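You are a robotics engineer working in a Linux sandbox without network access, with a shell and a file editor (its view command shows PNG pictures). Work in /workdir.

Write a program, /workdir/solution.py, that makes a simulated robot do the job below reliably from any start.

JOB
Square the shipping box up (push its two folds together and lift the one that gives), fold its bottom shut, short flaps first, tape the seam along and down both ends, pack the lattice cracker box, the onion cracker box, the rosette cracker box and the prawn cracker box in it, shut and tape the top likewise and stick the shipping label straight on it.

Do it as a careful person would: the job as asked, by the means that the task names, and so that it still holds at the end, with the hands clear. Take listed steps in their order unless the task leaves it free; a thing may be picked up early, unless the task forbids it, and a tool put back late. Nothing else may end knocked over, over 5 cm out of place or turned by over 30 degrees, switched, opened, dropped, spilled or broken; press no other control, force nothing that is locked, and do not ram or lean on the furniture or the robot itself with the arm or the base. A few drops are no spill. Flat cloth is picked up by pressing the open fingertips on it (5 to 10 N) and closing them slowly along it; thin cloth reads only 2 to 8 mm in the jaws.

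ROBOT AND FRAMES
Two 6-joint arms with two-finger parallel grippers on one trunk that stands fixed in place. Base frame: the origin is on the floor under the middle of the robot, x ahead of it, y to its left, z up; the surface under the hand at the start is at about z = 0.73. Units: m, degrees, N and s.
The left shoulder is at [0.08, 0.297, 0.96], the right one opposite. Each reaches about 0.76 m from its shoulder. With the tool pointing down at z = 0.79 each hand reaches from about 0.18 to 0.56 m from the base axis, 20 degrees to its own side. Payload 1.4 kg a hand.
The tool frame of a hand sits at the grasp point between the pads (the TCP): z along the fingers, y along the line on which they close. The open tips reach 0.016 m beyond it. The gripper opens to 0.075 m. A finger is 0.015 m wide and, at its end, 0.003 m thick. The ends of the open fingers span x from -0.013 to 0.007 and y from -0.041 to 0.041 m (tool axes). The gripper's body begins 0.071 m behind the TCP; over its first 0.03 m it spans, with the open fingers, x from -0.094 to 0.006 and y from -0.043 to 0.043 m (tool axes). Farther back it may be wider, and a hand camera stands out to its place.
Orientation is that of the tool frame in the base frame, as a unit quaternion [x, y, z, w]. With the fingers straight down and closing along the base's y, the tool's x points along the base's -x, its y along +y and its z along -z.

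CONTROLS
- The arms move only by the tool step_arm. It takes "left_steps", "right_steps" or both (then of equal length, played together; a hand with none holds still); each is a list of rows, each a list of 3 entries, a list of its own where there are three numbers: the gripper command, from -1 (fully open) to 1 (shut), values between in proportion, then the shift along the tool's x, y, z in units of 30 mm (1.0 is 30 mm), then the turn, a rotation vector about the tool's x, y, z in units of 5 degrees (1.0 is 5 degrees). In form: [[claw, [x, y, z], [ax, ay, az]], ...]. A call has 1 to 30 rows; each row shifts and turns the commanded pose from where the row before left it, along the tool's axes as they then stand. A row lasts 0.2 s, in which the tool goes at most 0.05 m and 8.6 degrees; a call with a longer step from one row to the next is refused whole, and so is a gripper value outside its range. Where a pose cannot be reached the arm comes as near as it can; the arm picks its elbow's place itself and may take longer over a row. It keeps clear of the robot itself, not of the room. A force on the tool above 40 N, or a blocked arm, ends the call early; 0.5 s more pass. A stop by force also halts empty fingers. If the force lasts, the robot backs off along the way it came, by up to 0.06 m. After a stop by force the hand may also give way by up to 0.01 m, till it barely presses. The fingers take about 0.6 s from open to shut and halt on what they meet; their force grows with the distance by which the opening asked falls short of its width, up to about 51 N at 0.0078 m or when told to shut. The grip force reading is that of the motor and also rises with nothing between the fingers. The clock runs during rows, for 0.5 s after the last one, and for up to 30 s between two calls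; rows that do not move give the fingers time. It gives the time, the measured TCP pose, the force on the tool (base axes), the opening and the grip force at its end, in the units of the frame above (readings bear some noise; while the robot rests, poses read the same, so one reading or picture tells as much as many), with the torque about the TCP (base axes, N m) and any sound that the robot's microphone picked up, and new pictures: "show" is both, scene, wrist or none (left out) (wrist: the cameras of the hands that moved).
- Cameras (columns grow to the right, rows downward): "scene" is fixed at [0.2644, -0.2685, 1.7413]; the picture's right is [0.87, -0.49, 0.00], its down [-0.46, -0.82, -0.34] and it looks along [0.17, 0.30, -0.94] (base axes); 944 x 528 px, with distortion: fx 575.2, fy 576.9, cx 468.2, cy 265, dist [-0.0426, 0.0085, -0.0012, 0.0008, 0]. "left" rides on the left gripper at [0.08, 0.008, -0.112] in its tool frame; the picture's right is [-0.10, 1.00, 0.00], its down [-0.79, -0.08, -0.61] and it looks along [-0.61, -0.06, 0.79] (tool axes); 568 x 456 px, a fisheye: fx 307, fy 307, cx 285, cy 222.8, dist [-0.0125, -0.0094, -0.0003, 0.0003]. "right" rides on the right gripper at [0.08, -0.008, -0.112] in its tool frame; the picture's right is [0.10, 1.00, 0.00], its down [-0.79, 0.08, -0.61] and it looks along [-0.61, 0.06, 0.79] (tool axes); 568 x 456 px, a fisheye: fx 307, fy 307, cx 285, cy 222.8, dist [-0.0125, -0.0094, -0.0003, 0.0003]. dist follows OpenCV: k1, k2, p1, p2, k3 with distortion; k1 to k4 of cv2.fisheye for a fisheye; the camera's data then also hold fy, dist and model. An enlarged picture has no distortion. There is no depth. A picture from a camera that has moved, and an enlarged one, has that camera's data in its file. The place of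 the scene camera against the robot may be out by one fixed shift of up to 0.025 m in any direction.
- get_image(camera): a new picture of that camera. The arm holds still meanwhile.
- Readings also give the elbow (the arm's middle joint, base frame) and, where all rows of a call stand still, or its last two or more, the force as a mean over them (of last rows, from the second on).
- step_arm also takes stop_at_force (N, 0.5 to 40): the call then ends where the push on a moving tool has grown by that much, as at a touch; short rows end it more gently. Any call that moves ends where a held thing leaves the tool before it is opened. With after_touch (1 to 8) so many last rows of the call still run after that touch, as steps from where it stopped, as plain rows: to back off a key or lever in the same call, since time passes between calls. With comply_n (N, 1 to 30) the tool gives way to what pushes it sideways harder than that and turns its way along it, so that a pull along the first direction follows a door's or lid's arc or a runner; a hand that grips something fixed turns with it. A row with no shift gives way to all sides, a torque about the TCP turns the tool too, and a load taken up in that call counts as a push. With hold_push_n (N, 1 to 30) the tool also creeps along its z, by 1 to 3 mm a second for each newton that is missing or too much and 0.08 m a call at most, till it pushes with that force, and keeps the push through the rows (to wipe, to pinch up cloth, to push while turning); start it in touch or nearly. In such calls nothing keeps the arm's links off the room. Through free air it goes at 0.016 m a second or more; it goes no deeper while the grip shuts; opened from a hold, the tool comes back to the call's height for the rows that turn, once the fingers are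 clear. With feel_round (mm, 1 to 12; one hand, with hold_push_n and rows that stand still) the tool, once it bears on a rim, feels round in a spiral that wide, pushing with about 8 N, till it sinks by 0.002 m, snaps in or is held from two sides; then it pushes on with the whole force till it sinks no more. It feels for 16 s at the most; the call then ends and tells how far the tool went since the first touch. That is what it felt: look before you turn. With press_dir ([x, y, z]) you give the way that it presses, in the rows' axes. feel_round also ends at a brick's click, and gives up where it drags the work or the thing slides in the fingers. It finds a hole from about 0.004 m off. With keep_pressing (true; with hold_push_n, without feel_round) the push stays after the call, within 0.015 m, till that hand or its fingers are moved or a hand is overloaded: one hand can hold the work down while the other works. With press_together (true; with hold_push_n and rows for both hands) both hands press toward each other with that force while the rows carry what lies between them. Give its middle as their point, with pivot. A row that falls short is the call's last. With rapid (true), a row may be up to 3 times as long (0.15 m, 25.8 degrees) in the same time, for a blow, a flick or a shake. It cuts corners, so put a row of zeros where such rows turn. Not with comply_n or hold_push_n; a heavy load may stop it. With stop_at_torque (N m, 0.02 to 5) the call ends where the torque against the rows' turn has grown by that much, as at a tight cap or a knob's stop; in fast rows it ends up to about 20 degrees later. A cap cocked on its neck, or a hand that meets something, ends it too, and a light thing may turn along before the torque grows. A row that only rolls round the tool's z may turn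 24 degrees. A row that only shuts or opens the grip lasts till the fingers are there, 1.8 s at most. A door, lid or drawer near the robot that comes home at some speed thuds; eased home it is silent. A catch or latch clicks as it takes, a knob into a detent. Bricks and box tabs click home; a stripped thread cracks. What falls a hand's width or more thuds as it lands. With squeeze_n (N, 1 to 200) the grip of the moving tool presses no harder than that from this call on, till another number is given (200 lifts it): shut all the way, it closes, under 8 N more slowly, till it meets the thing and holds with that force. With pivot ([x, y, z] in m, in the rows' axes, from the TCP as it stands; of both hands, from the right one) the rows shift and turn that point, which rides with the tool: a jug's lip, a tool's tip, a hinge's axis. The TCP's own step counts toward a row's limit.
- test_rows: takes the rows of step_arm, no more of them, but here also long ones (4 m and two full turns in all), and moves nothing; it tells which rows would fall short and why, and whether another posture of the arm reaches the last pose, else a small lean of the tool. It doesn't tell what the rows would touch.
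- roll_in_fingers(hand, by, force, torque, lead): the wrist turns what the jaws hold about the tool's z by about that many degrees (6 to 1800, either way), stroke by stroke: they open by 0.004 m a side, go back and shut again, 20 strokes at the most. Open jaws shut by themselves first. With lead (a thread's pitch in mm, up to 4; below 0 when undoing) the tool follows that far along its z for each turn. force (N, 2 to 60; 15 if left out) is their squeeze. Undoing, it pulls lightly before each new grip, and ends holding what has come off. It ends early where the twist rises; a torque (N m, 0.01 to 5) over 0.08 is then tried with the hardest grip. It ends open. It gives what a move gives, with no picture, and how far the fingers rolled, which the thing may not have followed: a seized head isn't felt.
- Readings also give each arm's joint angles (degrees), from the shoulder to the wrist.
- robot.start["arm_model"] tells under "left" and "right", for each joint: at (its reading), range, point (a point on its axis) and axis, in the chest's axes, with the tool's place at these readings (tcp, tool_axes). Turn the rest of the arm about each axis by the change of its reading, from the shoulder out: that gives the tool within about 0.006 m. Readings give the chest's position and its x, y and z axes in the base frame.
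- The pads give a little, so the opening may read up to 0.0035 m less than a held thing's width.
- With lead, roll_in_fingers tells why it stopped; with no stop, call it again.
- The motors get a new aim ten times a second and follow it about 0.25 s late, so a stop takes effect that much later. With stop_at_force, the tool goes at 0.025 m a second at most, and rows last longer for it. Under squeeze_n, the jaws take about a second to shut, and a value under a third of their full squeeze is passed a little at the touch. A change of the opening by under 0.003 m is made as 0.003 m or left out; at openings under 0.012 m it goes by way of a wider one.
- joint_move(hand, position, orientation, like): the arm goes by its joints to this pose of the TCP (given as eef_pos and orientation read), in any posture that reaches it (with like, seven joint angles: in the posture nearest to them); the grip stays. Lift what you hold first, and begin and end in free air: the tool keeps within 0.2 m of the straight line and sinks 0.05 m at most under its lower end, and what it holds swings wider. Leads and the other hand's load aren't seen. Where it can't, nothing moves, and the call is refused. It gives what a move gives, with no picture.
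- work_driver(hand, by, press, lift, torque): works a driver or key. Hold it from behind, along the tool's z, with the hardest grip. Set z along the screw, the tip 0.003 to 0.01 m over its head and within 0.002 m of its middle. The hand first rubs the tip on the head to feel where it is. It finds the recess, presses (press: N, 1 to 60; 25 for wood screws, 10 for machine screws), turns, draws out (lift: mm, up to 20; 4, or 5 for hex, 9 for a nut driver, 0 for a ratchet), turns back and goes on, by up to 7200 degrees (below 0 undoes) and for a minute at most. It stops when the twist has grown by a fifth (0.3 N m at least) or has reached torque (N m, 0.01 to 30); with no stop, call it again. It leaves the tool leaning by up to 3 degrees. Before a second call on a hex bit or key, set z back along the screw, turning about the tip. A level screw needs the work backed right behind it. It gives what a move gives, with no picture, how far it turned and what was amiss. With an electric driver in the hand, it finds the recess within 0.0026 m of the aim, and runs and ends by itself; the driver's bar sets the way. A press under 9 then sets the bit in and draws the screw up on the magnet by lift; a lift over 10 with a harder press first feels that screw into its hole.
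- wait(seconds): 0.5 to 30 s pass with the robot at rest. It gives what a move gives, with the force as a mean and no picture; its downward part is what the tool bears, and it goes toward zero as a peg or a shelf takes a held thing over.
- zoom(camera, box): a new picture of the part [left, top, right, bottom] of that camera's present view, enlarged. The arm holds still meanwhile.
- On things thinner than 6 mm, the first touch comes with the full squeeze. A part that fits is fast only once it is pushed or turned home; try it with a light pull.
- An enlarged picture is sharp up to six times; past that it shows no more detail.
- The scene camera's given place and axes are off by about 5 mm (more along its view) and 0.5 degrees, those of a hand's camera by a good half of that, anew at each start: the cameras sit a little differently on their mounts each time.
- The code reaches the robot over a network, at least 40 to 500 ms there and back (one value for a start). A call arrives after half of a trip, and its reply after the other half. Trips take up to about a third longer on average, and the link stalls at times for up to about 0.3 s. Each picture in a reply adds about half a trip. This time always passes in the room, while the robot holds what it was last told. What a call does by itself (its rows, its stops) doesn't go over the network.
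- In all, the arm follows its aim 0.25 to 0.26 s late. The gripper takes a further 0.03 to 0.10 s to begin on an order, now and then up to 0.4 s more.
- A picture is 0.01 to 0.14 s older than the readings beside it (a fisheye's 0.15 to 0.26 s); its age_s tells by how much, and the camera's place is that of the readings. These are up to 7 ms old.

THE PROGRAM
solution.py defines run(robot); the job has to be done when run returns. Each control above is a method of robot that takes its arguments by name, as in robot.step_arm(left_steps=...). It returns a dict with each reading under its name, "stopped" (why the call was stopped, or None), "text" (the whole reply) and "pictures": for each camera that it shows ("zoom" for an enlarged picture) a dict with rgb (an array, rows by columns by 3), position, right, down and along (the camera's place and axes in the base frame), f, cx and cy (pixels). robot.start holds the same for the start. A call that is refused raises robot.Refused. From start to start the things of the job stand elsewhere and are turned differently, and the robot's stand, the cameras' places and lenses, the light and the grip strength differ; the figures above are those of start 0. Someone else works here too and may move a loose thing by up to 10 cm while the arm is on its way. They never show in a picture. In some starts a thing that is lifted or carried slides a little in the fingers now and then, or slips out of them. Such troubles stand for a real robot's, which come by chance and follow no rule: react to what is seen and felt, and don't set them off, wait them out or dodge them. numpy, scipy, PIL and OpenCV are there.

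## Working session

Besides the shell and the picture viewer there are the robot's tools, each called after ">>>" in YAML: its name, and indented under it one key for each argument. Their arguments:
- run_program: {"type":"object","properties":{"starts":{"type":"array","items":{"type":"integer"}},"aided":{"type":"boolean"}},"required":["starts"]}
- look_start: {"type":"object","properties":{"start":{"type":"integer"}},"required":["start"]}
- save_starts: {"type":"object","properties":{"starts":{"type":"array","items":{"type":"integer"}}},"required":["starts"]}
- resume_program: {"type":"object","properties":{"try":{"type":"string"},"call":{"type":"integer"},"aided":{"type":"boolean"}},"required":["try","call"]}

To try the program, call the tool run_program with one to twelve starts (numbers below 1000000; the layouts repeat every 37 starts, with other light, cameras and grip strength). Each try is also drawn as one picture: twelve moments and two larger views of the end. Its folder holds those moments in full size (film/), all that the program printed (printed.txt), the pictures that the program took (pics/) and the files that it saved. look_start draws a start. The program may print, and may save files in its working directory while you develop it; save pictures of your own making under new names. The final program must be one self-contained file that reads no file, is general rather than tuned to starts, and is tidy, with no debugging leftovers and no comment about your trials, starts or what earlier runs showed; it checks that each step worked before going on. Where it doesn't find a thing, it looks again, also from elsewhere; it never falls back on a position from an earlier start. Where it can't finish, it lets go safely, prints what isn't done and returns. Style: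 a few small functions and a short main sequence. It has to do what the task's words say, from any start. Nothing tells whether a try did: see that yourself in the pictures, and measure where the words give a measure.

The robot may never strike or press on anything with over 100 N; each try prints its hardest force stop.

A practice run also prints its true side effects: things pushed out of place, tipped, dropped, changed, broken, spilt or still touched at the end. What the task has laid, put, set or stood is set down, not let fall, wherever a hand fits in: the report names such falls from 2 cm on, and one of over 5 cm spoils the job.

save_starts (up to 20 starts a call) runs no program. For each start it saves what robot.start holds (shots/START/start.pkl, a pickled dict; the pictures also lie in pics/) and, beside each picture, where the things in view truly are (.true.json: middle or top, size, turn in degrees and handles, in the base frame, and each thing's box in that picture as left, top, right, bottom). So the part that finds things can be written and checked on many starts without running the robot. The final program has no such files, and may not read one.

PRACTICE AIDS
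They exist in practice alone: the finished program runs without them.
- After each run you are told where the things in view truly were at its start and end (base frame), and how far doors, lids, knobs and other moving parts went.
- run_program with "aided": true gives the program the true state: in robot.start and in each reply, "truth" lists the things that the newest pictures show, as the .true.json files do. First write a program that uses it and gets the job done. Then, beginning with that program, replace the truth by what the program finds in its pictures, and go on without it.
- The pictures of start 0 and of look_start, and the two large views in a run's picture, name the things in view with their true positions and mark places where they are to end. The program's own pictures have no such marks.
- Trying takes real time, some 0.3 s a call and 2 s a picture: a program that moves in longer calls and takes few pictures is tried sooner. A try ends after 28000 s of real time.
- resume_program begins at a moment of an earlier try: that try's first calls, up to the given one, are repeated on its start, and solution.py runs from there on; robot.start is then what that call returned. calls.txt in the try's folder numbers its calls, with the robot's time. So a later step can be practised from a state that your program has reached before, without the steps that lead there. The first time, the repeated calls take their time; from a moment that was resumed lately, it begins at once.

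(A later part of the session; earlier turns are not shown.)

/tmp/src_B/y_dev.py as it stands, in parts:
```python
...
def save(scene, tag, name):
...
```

View /workdir/pics/a.png

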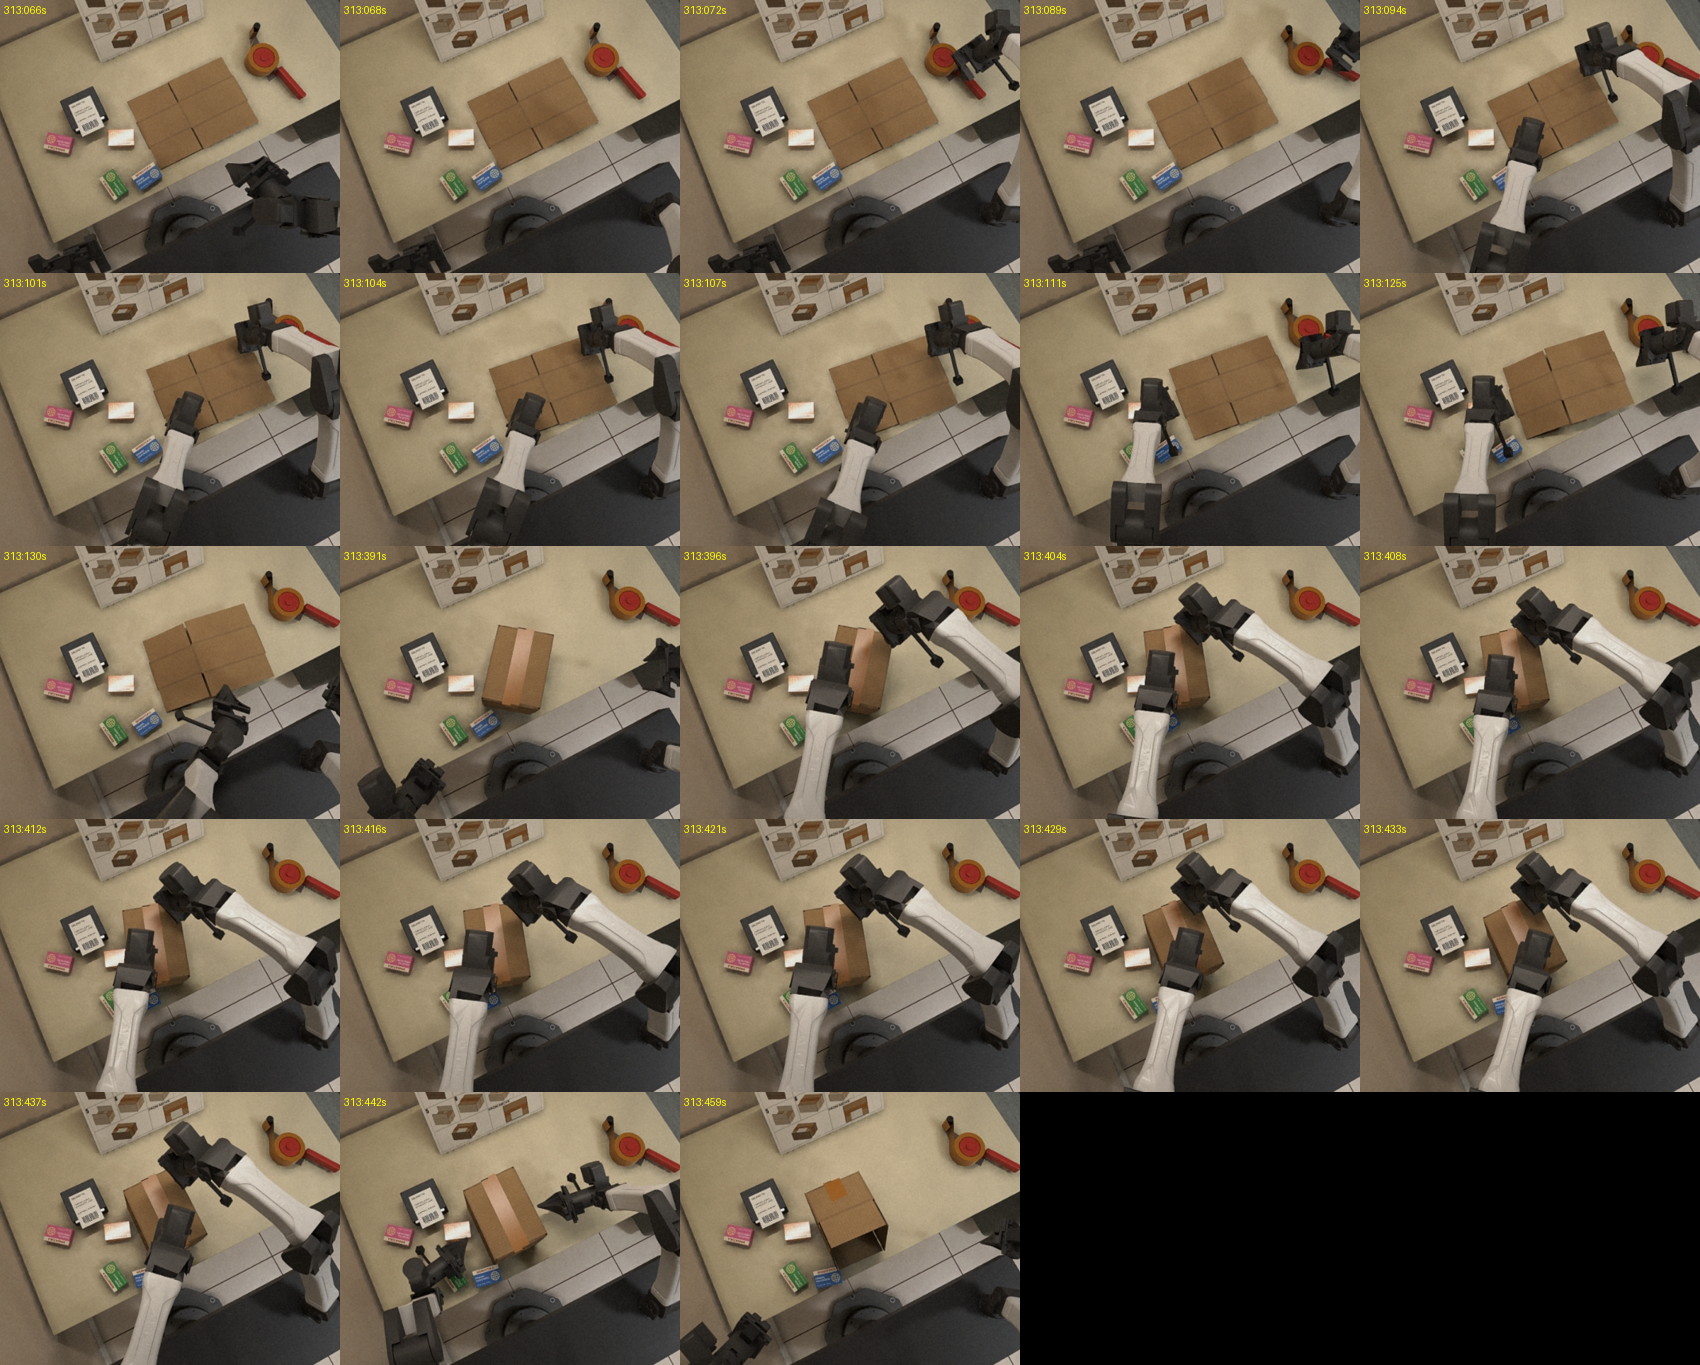

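>>> run_program:
  starts: [301,305,320,321,322,323,324,325,326,327,328,329]
  aided: false

```text
start 301: the program ran to its end; ended at 2032 s after 1269 calls; force stops 0; side effects: none; picture: runs/152_start301/film.png
truly, at the start (base frame, m): shipping box middle [0.468, -0.085, 0.732], turned -72.0 degrees; lattice cracker box middle [0.423, 0.102, 0.749], turned -65.0 degrees; shipping box inside top [0.426, -0.099, 0.813], turned -72.0 degrees; onion cracker box middle [0.45, 0.246, 0.749], turned 88.0 degrees; rosette cracker box middle [0.555, 0.097, 0.749], turned -18.0 degrees; prawn cracker box middle [0.473, 0.348, 0.749], turned 3.0 degrees; shipping label middle [0.675, 0.216, 0.805], turned -64.0 degrees; shipping box left bottom flap middle [0.376, -0.083, 0.738], turned to 0.0 degrees (shut 90.0, open 0.0); shipping box front bottom flap middle [0.381, -0.113, 0.732], turned to 0.0 degrees (shut 90.0, open 0.0); shipping box left wall middle [0.459, -0.057, 0.738], turned to 2.0 degrees (shut 90.0, open 0.0); shipping box back bottom flap middle [0.43, -0.265, 0.741], turned to 0.0 degrees (shut 90.0, open 0.0); shipping box left top flap middle [0.542, -0.03, 0.738], turned to 0.0 degrees (shut 90.0, open 0.0); label feeder middle [0.699, 0.227, 0.767], turned -64.0 degrees; shipping box front top flap middle [0.555, -0.057, 0.732], turned to 0.0 degrees (shut 90.0, open 0.0); shipping box back wall middle [0.517, -0.237, 0.741], turned to 178.0 degrees (shut 90.0, open 0.0)
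truly, at the end (base frame, m): shipping box middle [0.558, -0.09, 0.782], turned -42.0 degrees; shipping label middle [0.531, -0.118, 0.835], turned -132.0 degrees
truly, parts that move: shipping box left bottom flap turns from 90 (shut) to 0 (open) degrees: 0 at the start, 0 to 163.3 on the way, 89.7 at the end; shipping box front bottom flap turns from 90 (shut) to 0 (open) degrees: 0 at the start, -7.9 to 90.3 on the way, 90 at the end; shipping box left wall turns from 90 (shut) to 0 (open) degrees: 2 at the start, 2 to 108.9 on the way, 90.9 at the end; shipping box back bottom flap turns from 90 (shut) to 0 (open) degrees: 0 at the start, -6.3 to 90.3 on the way, 90 at the end; shipping box left top flap turns from 90 (shut) to 0 (open) degrees: 0 at the start, -1 to 167.4 on the way, 89.7 at the end; shipping box front top flap turns from 90 (shut) to 0 (open) degrees: 0 at the start, -3.7 to 90 on the way, 90 at the end; shipping box back wall turns from 90 (shut) to 0 (open) degrees: 178 at the start, 71.1 to 178 on the way, 89.1 at the end; shipping box back top flap turns from 90 (shut) to 0 (open) degrees: 0 at the start, -8.2 to 90.3 on the way, 89.9 at the end
Trouble in tape_seam: the tape does not run
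Trouble in tape_seam: the tape does not run
Trouble in tape_seam: the tape does not run
Trouble in tape_seam: the tape does not run

start 305: the program ran to its end; ended at 1234 s after 818 calls; force stops 1, the hardest at 40 N; side effects: none; picture: runs/152_start305/film.png
truly, at the start (base frame, m): shipping box middle [0.46, -0.169, 0.732], turned -108.0 degrees; lattice cracker box middle [0.551, 0.015, 0.749], turned -160.0 degrees; shipping box inside top [0.417, -0.156, 0.813], turned -108.0 degrees; onion cracker box middle [0.649, 0.267, 0.749], turned 136.0 degrees; rosette cracker box middle [0.613, 0.101, 0.749], turned -60.0 degrees; prawn cracker box middle [0.752, 0.114, 0.749], turned -6.0 degrees; shipping label middle [0.718, -0.053, 0.805], turned -123.0 degrees; shipping box left bottom flap middle [0.386, -0.114, 0.738], turned to 0.0 degrees (shut 90.0, open 0.0); shipping box front bottom flap middle [0.373, -0.141, 0.732], turned to 0.0 degrees (shut 90.0, open 0.0); shipping box left wall middle [0.469, -0.141, 0.738], turned to 2.0 degrees (shut 90.0, open 0.0); shipping box back bottom flap middle [0.324, -0.293, 0.741], turned to 0.0 degrees (shut 90.0, open 0.0); shipping box back wall middle [0.411, -0.321, 0.741], turned to 178.0 degrees (shut 90.0, open 0.0); shipping box left top flap middle [0.552, -0.167, 0.738], turned to 0.0 degrees (shut 90.0, open 0.0); shipping box front top flap middle [0.547, -0.197, 0.732], turned to 0.0 degrees (shut 90.0, open 0.0); shipping box back top flap middle [0.498, -0.349, 0.741], turned to 0.0 degrees (shut 90.0, open 0.0); red tape gun middle [0.248, -0.459, 0.759], turned -22.0 degrees
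truly, at the end (base frame, m): shipping box middle [0.501, -0.045, 0.782], turned -34.0 degrees; shipping label middle [0.473, -0.078, 0.836], turned -124.0 degrees; red tape gun middle [0.254, -0.478, 0.759], turned -8.0 degrees; shipping box left top flap middle [0.394, -0.073, 0.829], turned to 89.7 degrees (shut 90.0, open 0.0)
truly, parts that move: shipping box left bottom flap turns from 90 (shut) to 0 (open) degrees: 0 at the start, 0 to 166.8 on the way, 89.7 at the end; shipping box front bottom flap turns from 90 (shut) to 0 (open) degrees: 0 at the start, -7.1 to 90.3 on the way, 90 at the end; shipping box left wall turns from 90 (shut) to 0 (open) degrees: 2 at the start, 2 to 110.2 on the way, 91.7 at the end; shipping box back bottom flap turns from 90 (shut) to 0 (open) degrees: 0 at the start, -5 to 90.3 on the way, 90 at the end; shipping box back wall turns from 90 (shut) to 0 (open) degrees: 178 at the start, 69.8 to 178 on the way, 88.3 at the end; shipping box left top flap turns from 90 (shut) to 0 (open) degrees: 0 at the start, -1.1 to 166.7 on the way, 89.7 at the end; shipping box front top flap turns from 90 (shut) to 0 (open) degrees: 0 at the start, -5.4 to 89.8 on the way, 89.8 at the end; shipping box back top flap turns from 90 (shut) to 0 (open) degrees: 0 at the start, -7.3 to 90.3 on the way, 89.9 at the end

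start 320: the program ran to its end; ended at 1198 s after 821 calls; force stops 0; side effects: none; picture: runs/152_start320/film.png
truly, at the start (base frame, m): shipping box middle [0.43, -0.069, 0.732], turned -87.0 degrees; lattice cracker box middle [0.296, 0.176, 0.749], turned 96.0 degrees; shipping box inside top [0.386, -0.072, 0.813], turned -87.0 degrees; onion cracker box middle [0.336, 0.31, 0.749], turned -164.0 degrees; rosette cracker box middle [0.468, 0.149, 0.749], turned -148.0 degrees; prawn cracker box middle [0.454, 0.305, 0.749], turned 139.0 degrees; shipping label middle [0.568, 0.172, 0.805], turned -90.0 degrees; shipping box left bottom flap middle [0.341, -0.044, 0.738], turned to 0.0 degrees (shut 90.0, open 0.0); shipping box front bottom flap middle [0.339, -0.075, 0.732], turned to 0.0 degrees (shut 90.0, open 0.0); shipping box left wall middle [0.429, -0.039, 0.738], turned to 2.0 degrees (shut 90.0, open 0.0); shipping box back bottom flap middle [0.349, -0.234, 0.741], turned to 0.0 degrees (shut 90.0, open 0.0); label feeder middle [0.594, 0.172, 0.767], turned -90.0 degrees; shipping box back wall middle [0.44, -0.229, 0.741], turned to 178.0 degrees (shut 90.0, open 0.0); shipping box left top flap middle [0.516, -0.034, 0.738], turned to 0.0 degrees (shut 90.0, open 0.0); shipping box front top flap middle [0.522, -0.064, 0.732], turned to 0.0 degrees (shut 90.0, open 0.0); shipping box back top flap middle [0.531, -0.223, 0.741], turned to 0.0 degrees (shut 90.0, open 0.0)
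truly, at the end (base frame, m): shipping box middle [0.517, -0.068, 0.782], turned -48.0 degrees; shipping label middle [0.483, -0.097, 0.835], turned -137.0 degrees; shipping box left wall middle [0.38, -0.039, 0.782], turned to 91.5 degrees (shut 90.0, open 0.0); shipping box left top flap middle [0.406, -0.07, 0.829], turned to 90.0 degrees (shut 90.0, open 0.0)
truly, parts that move: shipping box left bottom flap turns from 90 (shut) to 0 (open) degrees: 0 at the start, 0 to 166.3 on the way, 89.7 at the end; shipping box front bottom flap turns from 90 (shut) to 0 (open) degrees: 0 at the start, -7.2 to 90.3 on the way, 90 at the end; shipping box left wall turns from 90 (shut) to 0 (open) degrees: 2 at the start, 2 to 109.8 on the way, 91.5 at the end; shipping box back bottom flap turns from 90 (shut) to 0 (open) degrees: 0 at the start, -5.1 to 90.3 on the way, 90 at the end; shipping box back wall turns from 90 (shut) to 0 (open) degrees: 178 at the start, 70.2 to 178 on the way, 88.5 at the end; shipping box left top flap turns from 90 (shut) to 0 (open) degrees: 0 at the start, -1 to 169 on the way, 90 at the end; shipping box front top flap turns from 90 (shut) to 0 (open) degrees: 0 at the start, -5.7 to 90.3 on the way, 90.3 at the end; shipping box back top flap turns from 90 (shut) to 0 (open) degrees: 0 at the start, -8.1 to 90.3 on the way, 89.9 at the end

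start 321: the program ran to its end; ended at 1305 s after 830 calls; force stops 1, the hardest at 40 N; side effects: none; picture: runs/152_start321/film.png
truly, at the start (base frame, m): shipping box middle [0.487, -0.078, 0.732], turned -96.0 degrees; lattice cracker box middle [0.438, 0.199, 0.749], turned -59.0 degrees; shipping box inside top [0.443, -0.074, 0.813], turned -96.0 degrees; onion cracker box middle [0.428, 0.38, 0.749], turned -116.0 degrees; rosette cracker box middle [0.608, 0.143, 0.749], turned 148.0 degrees; prawn cracker box middle [0.547, 0.274, 0.749], turned -74.0 degrees; shipping label middle [0.665, 0.283, 0.805], turned -54.0 degrees; shipping box left bottom flap middle [0.403, -0.04, 0.738], turned to 0.0 degrees (shut 90.0, open 0.0); shipping box front bottom flap middle [0.397, -0.069, 0.732], turned to 0.0 degrees (shut 90.0, open 0.0); shipping box back bottom flap middle [0.381, -0.228, 0.741], turned to 0.0 degrees (shut 90.0, open 0.0); shipping box left wall middle [0.49, -0.048, 0.738], turned to 2.0 degrees (shut 90.0, open 0.0); shipping box back wall middle [0.472, -0.237, 0.741], turned to 178.0 degrees (shut 90.0, open 0.0); label feeder middle [0.686, 0.299, 0.767], turned -54.0 degrees; shipping box left top flap middle [0.577, -0.057, 0.738], turned to 0.0 degrees (shut 90.0, open 0.0); shipping box front top flap middle [0.578, -0.087, 0.732], turned to 0.0 degrees (shut 90.0, open 0.0); shipping box back top flap middle [0.563, -0.246, 0.741], turned to 0.0 degrees (shut 90.0, open 0.0)
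truly, at the end (base frame, m): shipping box middle [0.413, -0.173, 0.782], turned 140.0 degrees; shipping label middle [0.494, -0.082, 0.835], turned -130.0 degrees; shipping box right top flap middle [0.411, -0.067, 0.829], turned to 90.0 degrees (shut 90.0, open 0.0); shipping box right wall middle [0.381, -0.04, 0.782], turned to 91.7 degrees (shut 90.0, open 0.0)
truly, parts that move: shipping box left bottom flap turns from 90 (shut) to 0 (open) degrees: 0 at the start, 0 to 163 on the way, 89.7 at the end; shipping box front bottom flap turns from 90 (shut) to 0 (open) degrees: 0 at the start, -6.8 to 90.3 on the way, 90 at the end; shipping box back bottom flap turns from 90 (shut) to 0 (open) degrees: 0 at the start, -5.3 to 90.3 on the way, 90 at the end; shipping box left wall turns from 90 (shut) to 0 (open) degrees: 2 at the start, 2 to 110.3 on the way, 91.7 at the end; shipping box back wall turns from 90 (shut) to 0 (open) degrees: 178 at the start, 69.7 to 178 on the way, 88.3 at the end; shipping box left top flap turns from 90 (shut) to 0 (open) degrees: 0 at the start, -3.6 to 96.7 on the way, 90 at the end; shipping box front top flap turns from 90 (shut) to 0 (open) degrees: 0 at the start, -7.7 to 90.3 on the way, 90.1 at the end; shipping box back top flap turns from 90 (shut) to 0 (open) degrees: 0 at the start, -3.7 to 90.3 on the way, 90.3 at the end

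start 322: the program ran to its end; ended at 2008 s after 1202 calls; force stops 0; side effects: none; picture: runs/152_start322/film.png
truly, at the start (base frame, m): lattice cracker box middle [0.313, 0.102, 0.749], turned -12.0 degrees; shipping box inside top [0.48, -0.068, 0.813], turned -98.0 degrees; onion cracker box middle [0.451, 0.174, 0.749], turned -14.0 degrees; rosette cracker box middle [0.451, 0.093, 0.749], turned 0.0 degrees; prawn cracker box middle [0.442, 0.286, 0.749], turned 80.0 degrees; shipping label middle [0.575, 0.162, 0.805], turned -90.0 degrees; shipping box front bottom flap middle [0.434, -0.062, 0.732], turned to 0.0 degrees (shut 90.0, open 0.0); shipping box left bottom flap middle [0.442, -0.032, 0.738], turned to 0.0 degrees (shut 90.0, open 0.0); shipping box back bottom flap middle [0.412, -0.22, 0.741], turned to 0.0 degrees (shut 90.0, open 0.0); shipping box left wall middle [0.529, -0.044, 0.738], turned to 2.0 degrees (shut 90.0, open 0.0); shipping box back wall middle [0.502, -0.233, 0.741], turned to 178.0 degrees (shut 90.0, open 0.0); label feeder middle [0.601, 0.162, 0.767], turned -90.0 degrees; shipping box left top flap middle [0.615, -0.056, 0.738], turned to 0.0 degrees (shut 90.0, open 0.0); shipping box front top flap middle [0.615, -0.087, 0.732], turned to 0.0 degrees (shut 90.0, open 0.0); shipping box back top flap middle [0.593, -0.245, 0.741], turned to 0.0 degrees (shut 90.0, open 0.0)
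truly, at the end (base frame, m): shipping box middle [0.38, -0.192, 0.782], turned 138.0 degrees; lattice cracker box middle [0.502, -0.139, 0.756], turned -41.0 degrees; shipping box inside top [0.435, -0.132, 0.738], turned 138.0 degrees; rosette cracker box middle [0.505, -0.145, 0.794], turned -39.0 degrees; prawn cracker box middle [0.463, -0.198, 0.794], turned -44.0 degrees; shipping label middle [0.575, 0.162, 0.805], turned -90.0 degrees; shipping box front top flap middle [0.402, -0.168, 0.857], turned to 53.3 degrees (shut 90.0, open 0.0); shipping box right top flap middle [0.383, -0.085, 0.831], turned to 88.0 degrees (shut 90.0, open 0.0); shipping box right wall middle [0.353, -0.057, 0.782], turned to 90.5 degrees (shut 90.0, open 0.0); label feeder middle [0.601, 0.162, 0.767], turned -90.0 degrees; shipping box front bottom flap middle [0.407, -0.162, 0.732], turned to 90.0 degrees (shut 90.0, open 0.0); shipping box left top flap middle [0.488, -0.18, 0.831], turned to 87.7 degrees (shut 90.0, open 0.0); shipping box back top flap middle [0.47, -0.096, 0.858], turned to 51.8 degrees (shut 90.0, open 0.0); shipping box back wall middle [0.491, -0.073, 0.782], turned to 89.5 degrees (shut 90.0, open 0.0); shipping box left wall middle [0.518, -0.208, 0.782], turned to 90.5 degrees (shut 90.0, open 0.0); shipping box left bottom flap middle [0.488, -0.18, 0.735], turned to 89.7 degrees (shut 90.0, open 0.0)
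truly, parts that move: shipping box front bottom flap turns from 90 (shut) to 0 (open) degrees: 0 at the start, -7.4 to 90.3 on the way, 90 at the end; shipping box left bottom flap turns from 90 (shut) to 0 (open) degrees: 0 at the start, 0 to 166.3 on the way, 89.7 at the end; shipping box back bottom flap turns from 90 (shut) to 0 (open) degrees: 0 at the start, -5.4 to 90.3 on the way, 90 at the end; shipping box left wall turns from 90 (shut) to 0 (open) degrees: 2 at the start, 2 to 109.4 on the way, 90.5 at the end; shipping box back wall turns from 90 (shut) to 0 (open) degrees: 178 at the start, 70.6 to 178 on the way, 89.5 at the end; shipping box left top flap turns from 90 (shut) to 0 (open) degrees: 0 at the start, -5.6 to 96.9 on the way, 87.7 at the end; shipping box front top flap turns from 90 (shut) to 0 (open) degrees: 0 at the start, -8.4 to 90.3 on the way, 53.3 at the end; shipping box back top flap turns from 90 (shut) to 0 (open) degrees: 0 at the start, -3.2 to 90.2 on the way, 51.8 at the end
Trouble in tape_seam: the tape gun cannot be fetched while the left hand holds the seam
Trouble in tape_seam: the tape gun cannot be fetched while the left hand holds the seam
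Trouble in tape_seam: the tape gun cannot be fetched while the left hand holds the seam
Trouble in tape_seam: the tape gun cannot be fetched while the left hand holds the seam
Trouble in tape_seam: the tape gun cannot be fetched while the left hand holds the seam
Trouble in tape_seam: the tape gun cannot be fetched while the left hand holds the seam
Trouble in tape_seam: the tape gun cannot be fetched while the left hand holds the seam
Trouble in tape_seam: the tape gun cannot be fetched while the left hand holds the seam
Not done: fold long flaps, tape seam, take label, stick label, tidy up, check label

start 323: the program ran to its end; ended at 1258 s after 827 calls; force stops 0; side effects: none; picture: runs/152_start323/film.png
truly, at the start (base frame, m): shipping box middle [0.428, -0.077, 0.732], turned -100.0 degrees; lattice cracker box middle [0.361, 0.133, 0.749], turned -108.0 degrees; shipping box inside top [0.384, -0.068, 0.813], turned -100.0 degrees; onion cracker box middle [0.306, 0.369, 0.749], turned 89.0 degrees; rosette cracker box middle [0.488, 0.204, 0.749], turned -7.0 degrees; prawn cracker box middle [0.442, 0.325, 0.749], turned 55.0 degrees; shipping label middle [0.594, 0.14, 0.805], turned -79.0 degrees; shipping box left bottom flap middle [0.347, -0.031, 0.738], turned to 0.0 degrees (shut 90.0, open 0.0); shipping box front bottom flap middle [0.338, -0.06, 0.732], turned to 0.0 degrees (shut 90.0, open 0.0); shipping box left wall middle [0.433, -0.047, 0.738], turned to 2.0 degrees (shut 90.0, open 0.0); shipping box back bottom flap middle [0.309, -0.217, 0.741], turned to 0.0 degrees (shut 90.0, open 0.0); shipping box right bottom flap middle [0.307, -0.247, 0.735], turned to -0.0 degrees (shut 90.0, open 0.0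); shipping box back wall middle [0.399, -0.234, 0.741], turned to 178.0 degrees (shut 90.0, open 0.0); shipping box right wall middle [0.393, -0.264, 0.735], turned to 2.0 degrees (shut 90.0, open 0.0); shipping box left top flap middle [0.519, -0.063, 0.738], turned to 0.0 degrees (shut 90.0, open 0.0); shipping box front top flap middle [0.517, -0.093, 0.732], turned to 0.0 degrees (shut 90.0, open 0.0)
truly, at the end (base frame, m): shipping box middle [0.487, -0.049, 0.782], turned -40.0 degrees; shipping label middle [0.461, -0.082, 0.835], turned -129.0 degrees; shipping box left top flap middle [0.378, -0.066, 0.829], turned to 90.0 degrees (shut 90.0, open 0.0); shipping box left wall middle [0.347, -0.039, 0.782], turned to 91.4 degrees (shut 90.0, open 0.0)
truly, parts that move: shipping box left bottom flap turns from 90 (shut) to 0 (open) degrees: 0 at the start, 0 to 166.1 on the way, 89.7 at the end; shipping box front bottom flap turns from 90 (shut) to 0 (open) degrees: 0 at the start, -8.2 to 90.3 on the way, 90 at the end; shipping box left wall turns from 90 (shut) to 0 (open) degrees: 2 at the start, 2 to 108.2 on the way, 91.4 at the end; shipping box back bottom flap turns from 90 (shut) to 0 (open) degrees: 0 at the start, -5.2 to 90.3 on the way, 90 at the end; shipping box right bottom flap turns from 90 (shut) to 0 (open) degrees: -0 at the start, -0.2 to 148.9 on the way, 89.8 at the end; shipping box back wall turns from 90 (shut) to 0 (open) degrees: 178 at the start, 71.8 to 178 on the way, 88.6 at the end; shipping box right wall turns from 90 (shut) to 0 (open) degrees: 2 at the start, 2 to 108.2 on the way, 91.4 at the end; shipping box left top flap turns from 90 (shut) to 0 (open) degrees: 0 at the start, -12.3 to 165.4 on the way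, 90 at the end
Trouble in fold_short_flaps: the box is not where it should be

start 324: the program ran to its end; ended at 1995 s after 991 calls; force stops 0; side effects: none; picture: runs/152_start324/film.png
truly, at the start (base frame, m): lattice cracker box middle [0.485, -0.002, 0.749], turned -139.0 degrees; shipping box inside top [0.452, -0.198, 0.813], turned -157.0 degrees; onion cracker box middle [0.581, 0.117, 0.749], turned 26.0 degrees; rosette cracker box middle [0.609, -0.083, 0.749], turned -133.0 degrees; prawn cracker box middle [0.712, 0.082, 0.749], turned 128.0 degrees; shipping label middle [0.719, -0.138, 0.805], turned -101.0 degrees; shipping box back bottom flap middle [0.287, -0.217, 0.741], turned to 0.0 degrees (shut 90.0, open 0.0); shipping box right bottom flap middle [0.26, -0.232, 0.735], turned to -0.0 degrees (shut 90.0, open 0.0); shipping box back wall middle [0.322, -0.301, 0.741], turned to 178.0 degrees (shut 90.0, open 0.0); shipping box front bottom flap middle [0.434, -0.155, 0.732], turned to 0.0 degrees (shut 90.0, open 0.0); shipping box left bottom flap middle [0.463, -0.147, 0.738], turned to 0.0 degrees (shut 90.0, open 0.0); shipping box left wall middle [0.497, -0.227, 0.738], turned to 2.0 degrees (shut 90.0, open 0.0); shipping box back top flap middle [0.358, -0.385, 0.741], turned to 0.0 degrees (shut 90.0, open 0.0); shipping box front top flap middle [0.505, -0.323, 0.732], turned to 0.0 degrees (shut 90.0, open 0.0); shipping box left top flap middle [0.531, -0.308, 0.738], turned to 0.0 degrees (shut 90.0, open 0.0); red tape gun middle [0.155, -0.478, 0.759], turned -41.0 degrees
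truly, at the end (base frame, m): shipping box middle [0.407, -0.175, 0.782], turned 136.0 degrees; shipping label middle [0.491, -0.094, 0.836], turned -137.0 degrees; red tape gun middle [0.15, -0.507, 0.759], turned -15.0 degrees
truly, parts that move: shipping box back bottom flap turns from 90 (shut) to 0 (open) degrees: 0 at the start, -5.5 to 90.3 on the way, 90 at the end; shipping box right bottom flap turns from 90 (shut) to 0 (open) degrees: -0 at the start, -0 to 143.5 on the way, 89.7 at the end; shipping box back wall turns from 90 (shut) to 0 (open) degrees: 178 at the start, 68.8 to 178 on the way, 88.7 at the end; shipping box front bottom flap turns from 90 (shut) to 0 (open) degrees: 0 at the start, -8.5 to 90.3 on the way, 90 at the end; shipping box left bottom flap turns from 90 (shut) to 0 (open) degrees: 0 at the start, 0 to 168.5 on the way, 89.7 at the end; shipping box left wall turns from 90 (shut) to 0 (open) degrees: 2 at the start, 2 to 111.2 on the way, 91.3 at the end; shipping box back top flap turns from 90 (shut) to 0 (open) degrees: 0 at the start, -3.2 to 90.2 on the way, 90.1 at the end; shipping box front top flap turns from 90 (shut) to 0 (open) degrees: 0 at the start, -8.2 to 90.3 on the way, 90 at the end

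start 325: the program ran to its end; ended at 1567 s after 939 calls; force stops 0; side effects: none; picture: runs/152_start325/film.png
truly, at the start (base frame, m): shipping box middle [0.508, -0.119, 0.732], turned -88.0 degrees; lattice cracker box middle [0.44, 0.127, 0.749], turned 135.0 degrees; shipping box inside top [0.463, -0.121, 0.813], turned -88.0 degrees; onion cracker box middle [0.45, 0.325, 0.749], turned -159.0 degrees; rosette cracker box middle [0.584, 0.082, 0.749], turned 151.0 degrees; prawn cracker box middle [0.558, 0.2, 0.749], turned 20.0 degrees; shipping label middle [0.729, 0.07, 0.805], turned -122.0 degrees; shipping box left bottom flap middle [0.419, -0.092, 0.738], turned to 0.0 degrees (shut 90.0, open 0.0); shipping box front bottom flap middle [0.417, -0.123, 0.732], turned to 0.0 degrees (shut 90.0, open 0.0); shipping box left wall middle [0.507, -0.089, 0.738], turned to 2.0 degrees (shut 90.0, open 0.0); shipping box back bottom flap middle [0.423, -0.282, 0.741], turned to 0.0 degrees (shut 90.0, open 0.0); shipping box back wall middle [0.515, -0.279, 0.741], turned to 178.0 degrees (shut 90.0, open 0.0); shipping box left top flap middle [0.594, -0.085, 0.738], turned to 0.0 degrees (shut 90.0, open 0.0); shipping box front top flap middle [0.599, -0.115, 0.732], turned to 0.0 degrees (shut 90.0, open 0.0); shipping box back top flap middle [0.606, -0.275, 0.741], turned to 0.0 degrees (shut 90.0, open 0.0); label feeder middle [0.751, 0.056, 0.767], turned -122.0 degrees
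truly, at the end (base frame, m): shipping box middle [0.531, -0.025, 0.782], turned -43.0 degrees; shipping label middle [0.495, -0.057, 0.835], turned -134.0 degrees; shipping box left wall middle [0.392, -0.007, 0.782], turned to 91.6 degrees (shut 90.0, open 0.0); shipping box left top flap middle [0.421, -0.036, 0.829], turned to 90.0 degrees (shut 90.0, open 0.0)
truly, parts that move: shipping box left bottom flap turns from 90 (shut) to 0 (open) degrees: 0 at the start, 0 to 163.4 on the way, 89.7 at the end; shipping box front bottom flap turns from 90 (shut) to 0 (open) degrees: 0 at the start, -6.9 to 90.3 on the way, 90 at the end; shipping box left wall turns from 90 (shut) to 0 (open) degrees: 2 at the start, 2 to 108.9 on the way, 91.6 at the end; shipping box back bottom flap turns from 90 (shut) to 0 (open) degrees: 0 at the start, -7.1 to 90.3 on the way, 90 at the end; shipping box back wall turns from 90 (shut) to 0 (open) degrees: 178 at the start, 71.1 to 178 on the way, 88.4 at the end; shipping box left top flap turns from 90 (shut) to 0 (open) degrees: 0 at the start, -1.8 to 168.3 on the way, 90 at the end; shipping box front top flap turns from 90 (shut) to 0 (open) degrees: 0 at the start, -6.7 to 90.3 on the way, 90.3 at the end; shipping box back top flap turns from 90 (shut) to 0 (open) degrees: 0 at the start, -7 to 90.3 on the way, 89.8 at the end
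Trouble in tape_seam: the tape does not run

start 326: the program ran to its end; ended at 1664 s after 905 calls; force stops 0; side effects: none; picture: runs/152_start326/film.png
truly, at the start (base frame, m): shipping box middle [0.473, -0.025, 0.732], turned -73.0 degrees; lattice cracker box middle [0.424, 0.193, 0.749], turned 140.0 degrees; shipping box inside top [0.431, -0.038, 0.813], turned -73.0 degrees; onion cracker box middle [0.501, 0.312, 0.749], turned 82.0 degrees; rosette cracker box middle [0.667, 0.297, 0.749], turned 84.0 degrees; prawn cracker box middle [0.538, 0.159, 0.749], turned -76.0 degrees; shipping label middle [0.671, 0.152, 0.805], turned -70.0 degrees; shipping box left bottom flap middle [0.381, -0.022, 0.738], turned to 0.0 degrees (shut 90.0, open 0.0); shipping box front bottom flap middle [0.386, -0.052, 0.732], turned to 0.0 degrees (shut 90.0, open 0.0); shipping box left wall middle [0.465, 0.004, 0.738], turned to 2.0 degrees (shut 90.0, open 0.0); shipping box back bottom flap middle [0.432, -0.205, 0.741], turned to 0.0 degrees (shut 90.0, open 0.0); shipping box left top flap middle [0.548, 0.029, 0.738], turned to 0.0 degrees (shut 90.0, open 0.0); shipping box back wall middle [0.519, -0.178, 0.741], turned to 178.0 degrees (shut 90.0, open 0.0); shipping box front top flap middle [0.561, 0.001, 0.732], turned to 0.0 degrees (shut 90.0, open 0.0); label feeder middle [0.696, 0.161, 0.767], turned -70.0 degrees; shipping box back top flap middle [0.607, -0.152, 0.741], turned to 0.0 degrees (shut 90.0, open 0.0)
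truly, at the end (base frame, m): shipping box middle [0.526, -0.065, 0.782], turned -42.0 degrees; shipping label middle [0.496, -0.098, 0.835], turned -133.0 degrees
truly, parts that move: shipping box left bottom flap turns from 90 (shut) to 0 (open) degrees: 0 at the start, 0 to 167.5 on the way, 89.7 at the end; shipping box front bottom flap turns from 90 (shut) to 0 (open) degrees: 0 at the start, -6.9 to 90.3 on the way, 90 at the end; shipping box left wall turns from 90 (shut) to 0 (open) degrees: 2 at the start, 2 to 111.6 on the way, 91.7 at the end; shipping box back bottom flap turns from 90 (shut) to 0 (open) degrees: 0 at the start, -5.8 to 90.3 on the way, 90 at the end; shipping box left top flap turns from 90 (shut) to 0 (open) degrees: 0 at the start, -1 to 168.1 on the way, 90.1 at the end; shipping box back wall turns from 90 (shut) to 0 (open) degrees: 178 at the start, 68.4 to 178 on the way, 88.3 at the end; shipping box front top flap turns from 90 (shut) to 0 (open) degrees: 0 at the start, -6.4 to 90.3 on the way, 90.2 at the end; shipping box back top flap turns from 90 (shut) to 0 (open) degrees: 0 at the start, -8.3 to 90.3 on the way, 89.8 at the end

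start 327: the program ran to its end; ended at 1527 s after 1007 calls; force stops 0; side effects: none; picture: runs/152_start327/film.png
truly, at the start (base frame, m): shipping box middle [0.318, -0.192, 0.732], turned -131.0 degrees; lattice cracker box middle [0.444, 0.08, 0.749], turned -140.0 degrees; shipping box inside top [0.285, -0.162, 0.813], turned -131.0 degrees; onion cracker box middle [0.452, 0.215, 0.749], turned 143.0 degrees; rosette cracker box middle [0.418, -0.026, 0.749], turned -40.0 degrees; prawn cracker box middle [0.615, 0.13, 0.749], turned 49.0 degrees; shipping label middle [0.554, -0.097, 0.805], turned -130.0 degrees; shipping box left wall middle [0.338, -0.169, 0.738], turned to 2.0 degrees (shut 90.0, open 0.0); shipping box left bottom flap middle [0.272, -0.112, 0.738], turned to 0.0 degrees (shut 90.0, open 0.0); shipping box front bottom flap middle [0.249, -0.132, 0.732], turned to 0.0 degrees (shut 90.0, open 0.0); shipping box left top flap middle [0.404, -0.226, 0.738], turned to 0.0 degrees (shut 90.0, open 0.0); shipping box front top flap middle [0.387, -0.251, 0.732], turned to 0.0 degrees (shut 90.0, open 0.0); shipping box back wall middle [0.214, -0.313, 0.741], turned to 178.0 degrees (shut 90.0, open 0.0); shipping box back bottom flap middle [0.145, -0.253, 0.741], turned to 0.0 degrees (shut 90.0, open 0.0); shipping box back top flap middle [0.283, -0.372, 0.741], turned to 0.0 degrees (shut 90.0, open 0.0); label feeder middle [0.574, -0.113, 0.767], turned -130.0 degrees
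truly, at the end (base frame, m): shipping box middle [0.404, -0.274, 0.819], turned 168.0 degrees; lattice cracker box middle [0.576, 0.196, 0.749], turned -174.0 degrees; shipping box inside top [0.438, -0.198, 0.777], turned 168.0 degrees; onion cracker box middle [0.452, 0.215, 0.749], turned 143.0 degrees; rosette cracker box middle [0.626, 0.043, 0.749], turned -1.0 degrees; prawn cracker box middle [0.618, 0.128, 0.749], turned 45.0 degrees; shipping label middle [0.571, -0.081, 0.805], turned -137.0 degrees; shipping box front top flap middle [0.371, -0.263, 0.903], turned to 5.3 degrees (shut 90.0, open 0.0); shipping box back top flap middle [0.409, -0.111, 0.905], turned to 4.5 degrees (shut 90.0, open 0.0); red tape gun middle [0.103, -0.702, 0.759], turned -24.0 degrees; shipping box right top flap middle [0.29, -0.165, 0.858], turned to 0.3 degrees (shut 90.0, open 0.0); shipping box back wall middle [0.444, -0.115, 0.82], turned to 88.1 degrees (shut 90.0, open 0.0); shipping box right wall middle [0.322, -0.172, 0.777], turned to 91.9 degrees (shut 90.0, open 0.0); shipping box front bottom flap middle [0.431, -0.238, 0.772], turned to 90.2 degrees (shut 90.0, open 0.0); shipping box left top flap middle [0.493, -0.209, 0.943], turned to -0.4 degrees (shut 90.0, open 0.0); shipping box right bottom flap middle [0.376, -0.186, 0.749], turned to 89.9 degrees (shut 90.0, open 0.0)
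truly, parts that move: shipping box left wall turns from 90 (shut) to 0 (open) degrees: 2 at the start, 2 to 112.1 on the way, 91.9 at the end; shipping box left bottom flap turns from 90 (shut) to 0 (open) degrees: 0 at the start, -0.7 to 167.1 on the way, 89.9 at the end; shipping box front bottom flap turns from 90 (shut) to 0 (open) degrees: 0 at the start, -8.9 to 90.3 on the way, 90.2 at the end; shipping box left top flap turns from 90 (shut) to 0 (open) degrees: 0 at the start, -0.7 to 0.7 on the way, -0.4 at the end; shipping box front top flap turns from 90 (shut) to 0 (open) degrees: 0 at the start, -6.9 to 18 on the way, 5.3 at the end; shipping box back wall turns from 90 (shut) to 0 (open) degrees: 178 at the start, 67.9 to 178 on the way, 88.1 at the end; shipping box back bottom flap turns from 90 (shut) to 0 (open) degrees: 0 at the start, -7.3 to 90.3 on the way, 90.1 at the end; shipping box back top flap turns from 90 (shut) to 0 (open) degrees: 0 at the start, -2.8 to 15.5 on the way, 4.5 at the end
Trouble in unfold: the flat box would not open
Trouble in tape_seam: the tape does not run
Trouble in tape_seam: the tape does not run
Trouble in turn_over: the box is not where it should be
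Trouble in recover: the box is not where it should be
Trouble in recover: the box is not where it should be
Trouble in recover: the box is not where it should be
Not done: turn over, pack, fold short flaps, fold long flaps, tape seam, take label, stick label, tidy up, check label

start 328: the program ran to its end; ended at 1257 s after 822 calls; force stops 0; side effects: none; picture: runs/152_start328/film.png
truly, at the start (base frame, m): shipping box middle [0.45, -0.038, 0.732], turned -90.0 degrees; lattice cracker box middle [0.321, 0.127, 0.749], turned -69.0 degrees; shipping box inside top [0.405, -0.038, 0.813], turned -90.0 degrees; onion cracker box middle [0.373, 0.364, 0.749], turned -98.0 degrees; rosette cracker box middle [0.466, 0.178, 0.749], turned -134.0 degrees; prawn cracker box middle [0.476, 0.315, 0.749], turned 13.0 degrees; shipping label middle [0.575, 0.212, 0.805], turned -90.0 degrees; shipping box front bottom flap middle [0.359, -0.038, 0.732], turned to 0.0 degrees (shut 90.0, open 0.0); shipping box left bottom flap middle [0.363, -0.008, 0.738], turned to 0.0 degrees (shut 90.0, open 0.0); shipping box back bottom flap middle [0.359, -0.198, 0.741], turned to 0.0 degrees (shut 90.0, open 0.0); shipping box left wall middle [0.45, -0.008, 0.738], turned to 2.0 degrees (shut 90.0, open 0.0); shipping box back wall middle [0.45, -0.198, 0.741], turned to 178.0 degrees (shut 90.0, open 0.0); shipping box left top flap middle [0.537, -0.008, 0.738], turned to 0.0 degrees (shut 90.0, open 0.0); shipping box front top flap middle [0.541, -0.038, 0.732], turned to 0.0 degrees (shut 90.0, open 0.0); shipping box back top flap middle [0.541, -0.198, 0.741], turned to 0.0 degrees (shut 90.0, open 0.0); label feeder middle [0.601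, 0.212, 0.767], turned -90.0 degrees
truly, at the end (base frame, m): shipping box middle [0.538, -0.044, 0.782], turned -45.0 degrees; shipping label middle [0.501, -0.074, 0.835], turned -136.0 degrees
truly, parts that move: shipping box front bottom flap turns from 90 (shut) to 0 (open) degrees: 0 at the start, -7.5 to 90.3 on the way, 90 at the end; shipping box left bottom flap turns from 90 (shut) to 0 (open) degrees: 0 at the start, 0 to 164.6 on the way, 89.7 at the end; shipping box back bottom flap turns from 90 (shut) to 0 (open) degrees: 0 at the start, -5.7 to 90.3 on the way, 90 at the end; shipping box left wall turns from 90 (shut) to 0 (open) degrees: 2 at the start, 2 to 113.2 on the way, 91.8 at the end; shipping box back wall turns from 90 (shut) to 0 (open) degrees: 178 at the start, 66.8 to 178 on the way, 88.2 at the end; shipping box left top flap turns from 90 (shut) to 0 (open) degrees: 0 at the start, -0.9 to 168.3 on the way, 90 at the end; shipping box front top flap turns from 90 (shut) to 0 (open) degrees: 0 at the start, -3.7 to 90.3 on the way, 90.3 at the end; shipping box back top flap turns from 90 (shut) to 0 (open) degrees: 0 at the start, -7.4 to 90.3 on the way, 89.9 at the end

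start 329: the program ran to its end; ended at 1204 s after 795 calls; force stops 0; side effects: none; picture: runs/152_start329/film.png
truly, at the start (base frame, m): shipping box middle [0.489, -0.08, 0.732], turned -106.0 degrees; lattice cracker box middle [0.364, 0.268, 0.749], turned 88.0 degrees; shipping box inside top [0.446, -0.068, 0.813], turned -106.0 degrees; onion cracker box middle [0.469, 0.29, 0.749], turned -7.0 degrees; rosette cracker box middle [0.56, 0.148, 0.749], turned -116.0 degrees; prawn cracker box middle [0.447, 0.376, 0.749], turned 14.0 degrees; shipping label middle [0.602, 0.307, 0.805], turned -87.0 degrees; shipping box left bottom flap middle [0.412, -0.028, 0.738], turned to 0.0 degrees (shut 90.0, open 0.0); shipping box front bottom flap middle [0.401, -0.056, 0.732], turned to 0.0 degrees (shut 90.0, open 0.0); shipping box back bottom flap middle [0.358, -0.21, 0.741], turned to 0.0 degrees (shut 90.0, open 0.0); shipping box left wall middle [0.497, -0.051, 0.738], turned to 2.0 degrees (shut 90.0, open 0.0); shipping box back wall middle [0.446, -0.234, 0.741], turned to 178.0 degrees (shut 90.0, open 0.0); shipping box left top flap middle [0.581, -0.075, 0.738], turned to 0.0 degrees (shut 90.0, open 0.0); shipping box front top flap middle [0.577, -0.105, 0.732], turned to 0.0 degrees (shut 90.0, open 0.0); label feeder middle [0.628, 0.309, 0.767], turned -87.0 degrees; shipping box back top flap middle [0.534, -0.259, 0.741], turned to 0.0 degrees (shut 90.0, open 0.0)
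truly, at the end (base frame, m): shipping box middle [0.528, -0.031, 0.782], turned -39.0 degrees; shipping label middle [0.496, -0.066, 0.837], turned -129.0 degrees; shipping box left wall middle [0.388, -0.022, 0.782], turned to 91.7 degrees (shut 90.0, open 0.0); shipping box left top flap middle [0.419, -0.049, 0.829], turned to 90.0 degrees (shut 90.0, open 0.0)
truly, parts that move: shipping box left bottom flap turns from 90 (shut) to 0 (open) degrees: 0 at the start, 0 to 164.8 on the way, 89.7 at the end; shipping box front bottom flap turns from 90 (shut) to 0 (open) degrees: 0 at the start, -8.2 to 90.3 on the way, 90 at the end; shipping box back bottom flap turns from 90 (shut) to 0 (open) degrees: 0 at the start, -6 to 90.3 on the way, 90 at the end; shipping box left wall turns from 90 (shut) to 0 (open) degrees: 2 at the start, 2 to 109.1 on the way, 91.7 at the end; shipping box back wall turns from 90 (shut) to 0 (open) degrees: 178 at the start, 70.9 to 178 on the way, 88.3 at the end; shipping box left top flap turns from 90 (shut) to 0 (open) degrees: 0 at the start, -1.2 to 168.9 on the way, 90 at the end; shipping box front top flap turns from 90 (shut) to 0 (open) degrees: 0 at the start, -5.3 to 90.3 on the way, 90.3 at the end; shipping box back top flap turns from 90 (shut) to 0 (open) degrees: 0 at the start, -7.4 to 90.3 on the way, 90 at the end
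```

```bash
cd /workdir; for x in "322 700 900" "327 780 1100"; do set -- $x; ls runs/152_start$1/pics | grep png | sort -n | sed 's/.png//' | awk -F_ -v a=$2 -v b=$3 '$1>=a&&$1<=b{printf "%s%s ",$1,substr($2,1,1)}'; echo; done; python3 - <<'E'
from PIL import Image
a=Image.open('/workdir/runs/152_start322/film.png'); b=Image.open('/workdir/runs/152_start327/film.png')
o=Image.new('RGB',(1280,1380)); o.paste(a.crop((0,200,1280,600)),(0,0)); o.paste(b.crop((0,200,1280,600)),(0,400))
A=Image.open(sorted(__import__('glob').glob('/workdir/runs/152_start322/film/*.png'))[-1]); B=Image.open(sorted(__import__('glob').glob('/workdir/runs/152_start327/film/*.png'))[-1])
o.paste(A.crop((150,0,790,528)),(0,810)); o.paste(B.crop((150,0,790,528)),(640,810)); o.save('/workdir/pics/a.png')
E
```

```text
703s 704l 705r 706s 707l 708r 711s 712l 713r 721s 722l 723r 727s 728l 729r 736s 737l 738r 741s 742l 743r 751s 752l 753r 756s 757l 758r 765s 766l 767r 769s 770l 780s 781l 782r 796s 797l 798r 811s 812l 813r 820s 821l 822r 823s 824l 825r 828s 829l 830r 838s 839l 840r 843s 844l 845r 853s 854l 855r 858s 859l 860r 868s 869l 870r 873s 874l 885s 886l 887r 
809r 818s 819l 820r 823s 824l 825r 826s 827l 828r 835s 836l 837r 841s 842l 843r 848r 852r 910r 920s 921l 922r 925s 926l 927r 930s 931l 932r 938s 939l 940r 942s 943l 944r 946s 947l 948r 951s 952l 953r 959s 960l 961r 963s 964l 965r 968s 969l 970r 976s 977l 978r 980s 981l 982r 984s 985l 986r 989s 990l 991r 1008s 1009l 1010r 1018s 1019l 1020r 1027s 1028l 1029r 1036s 1037l 1038r 
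```

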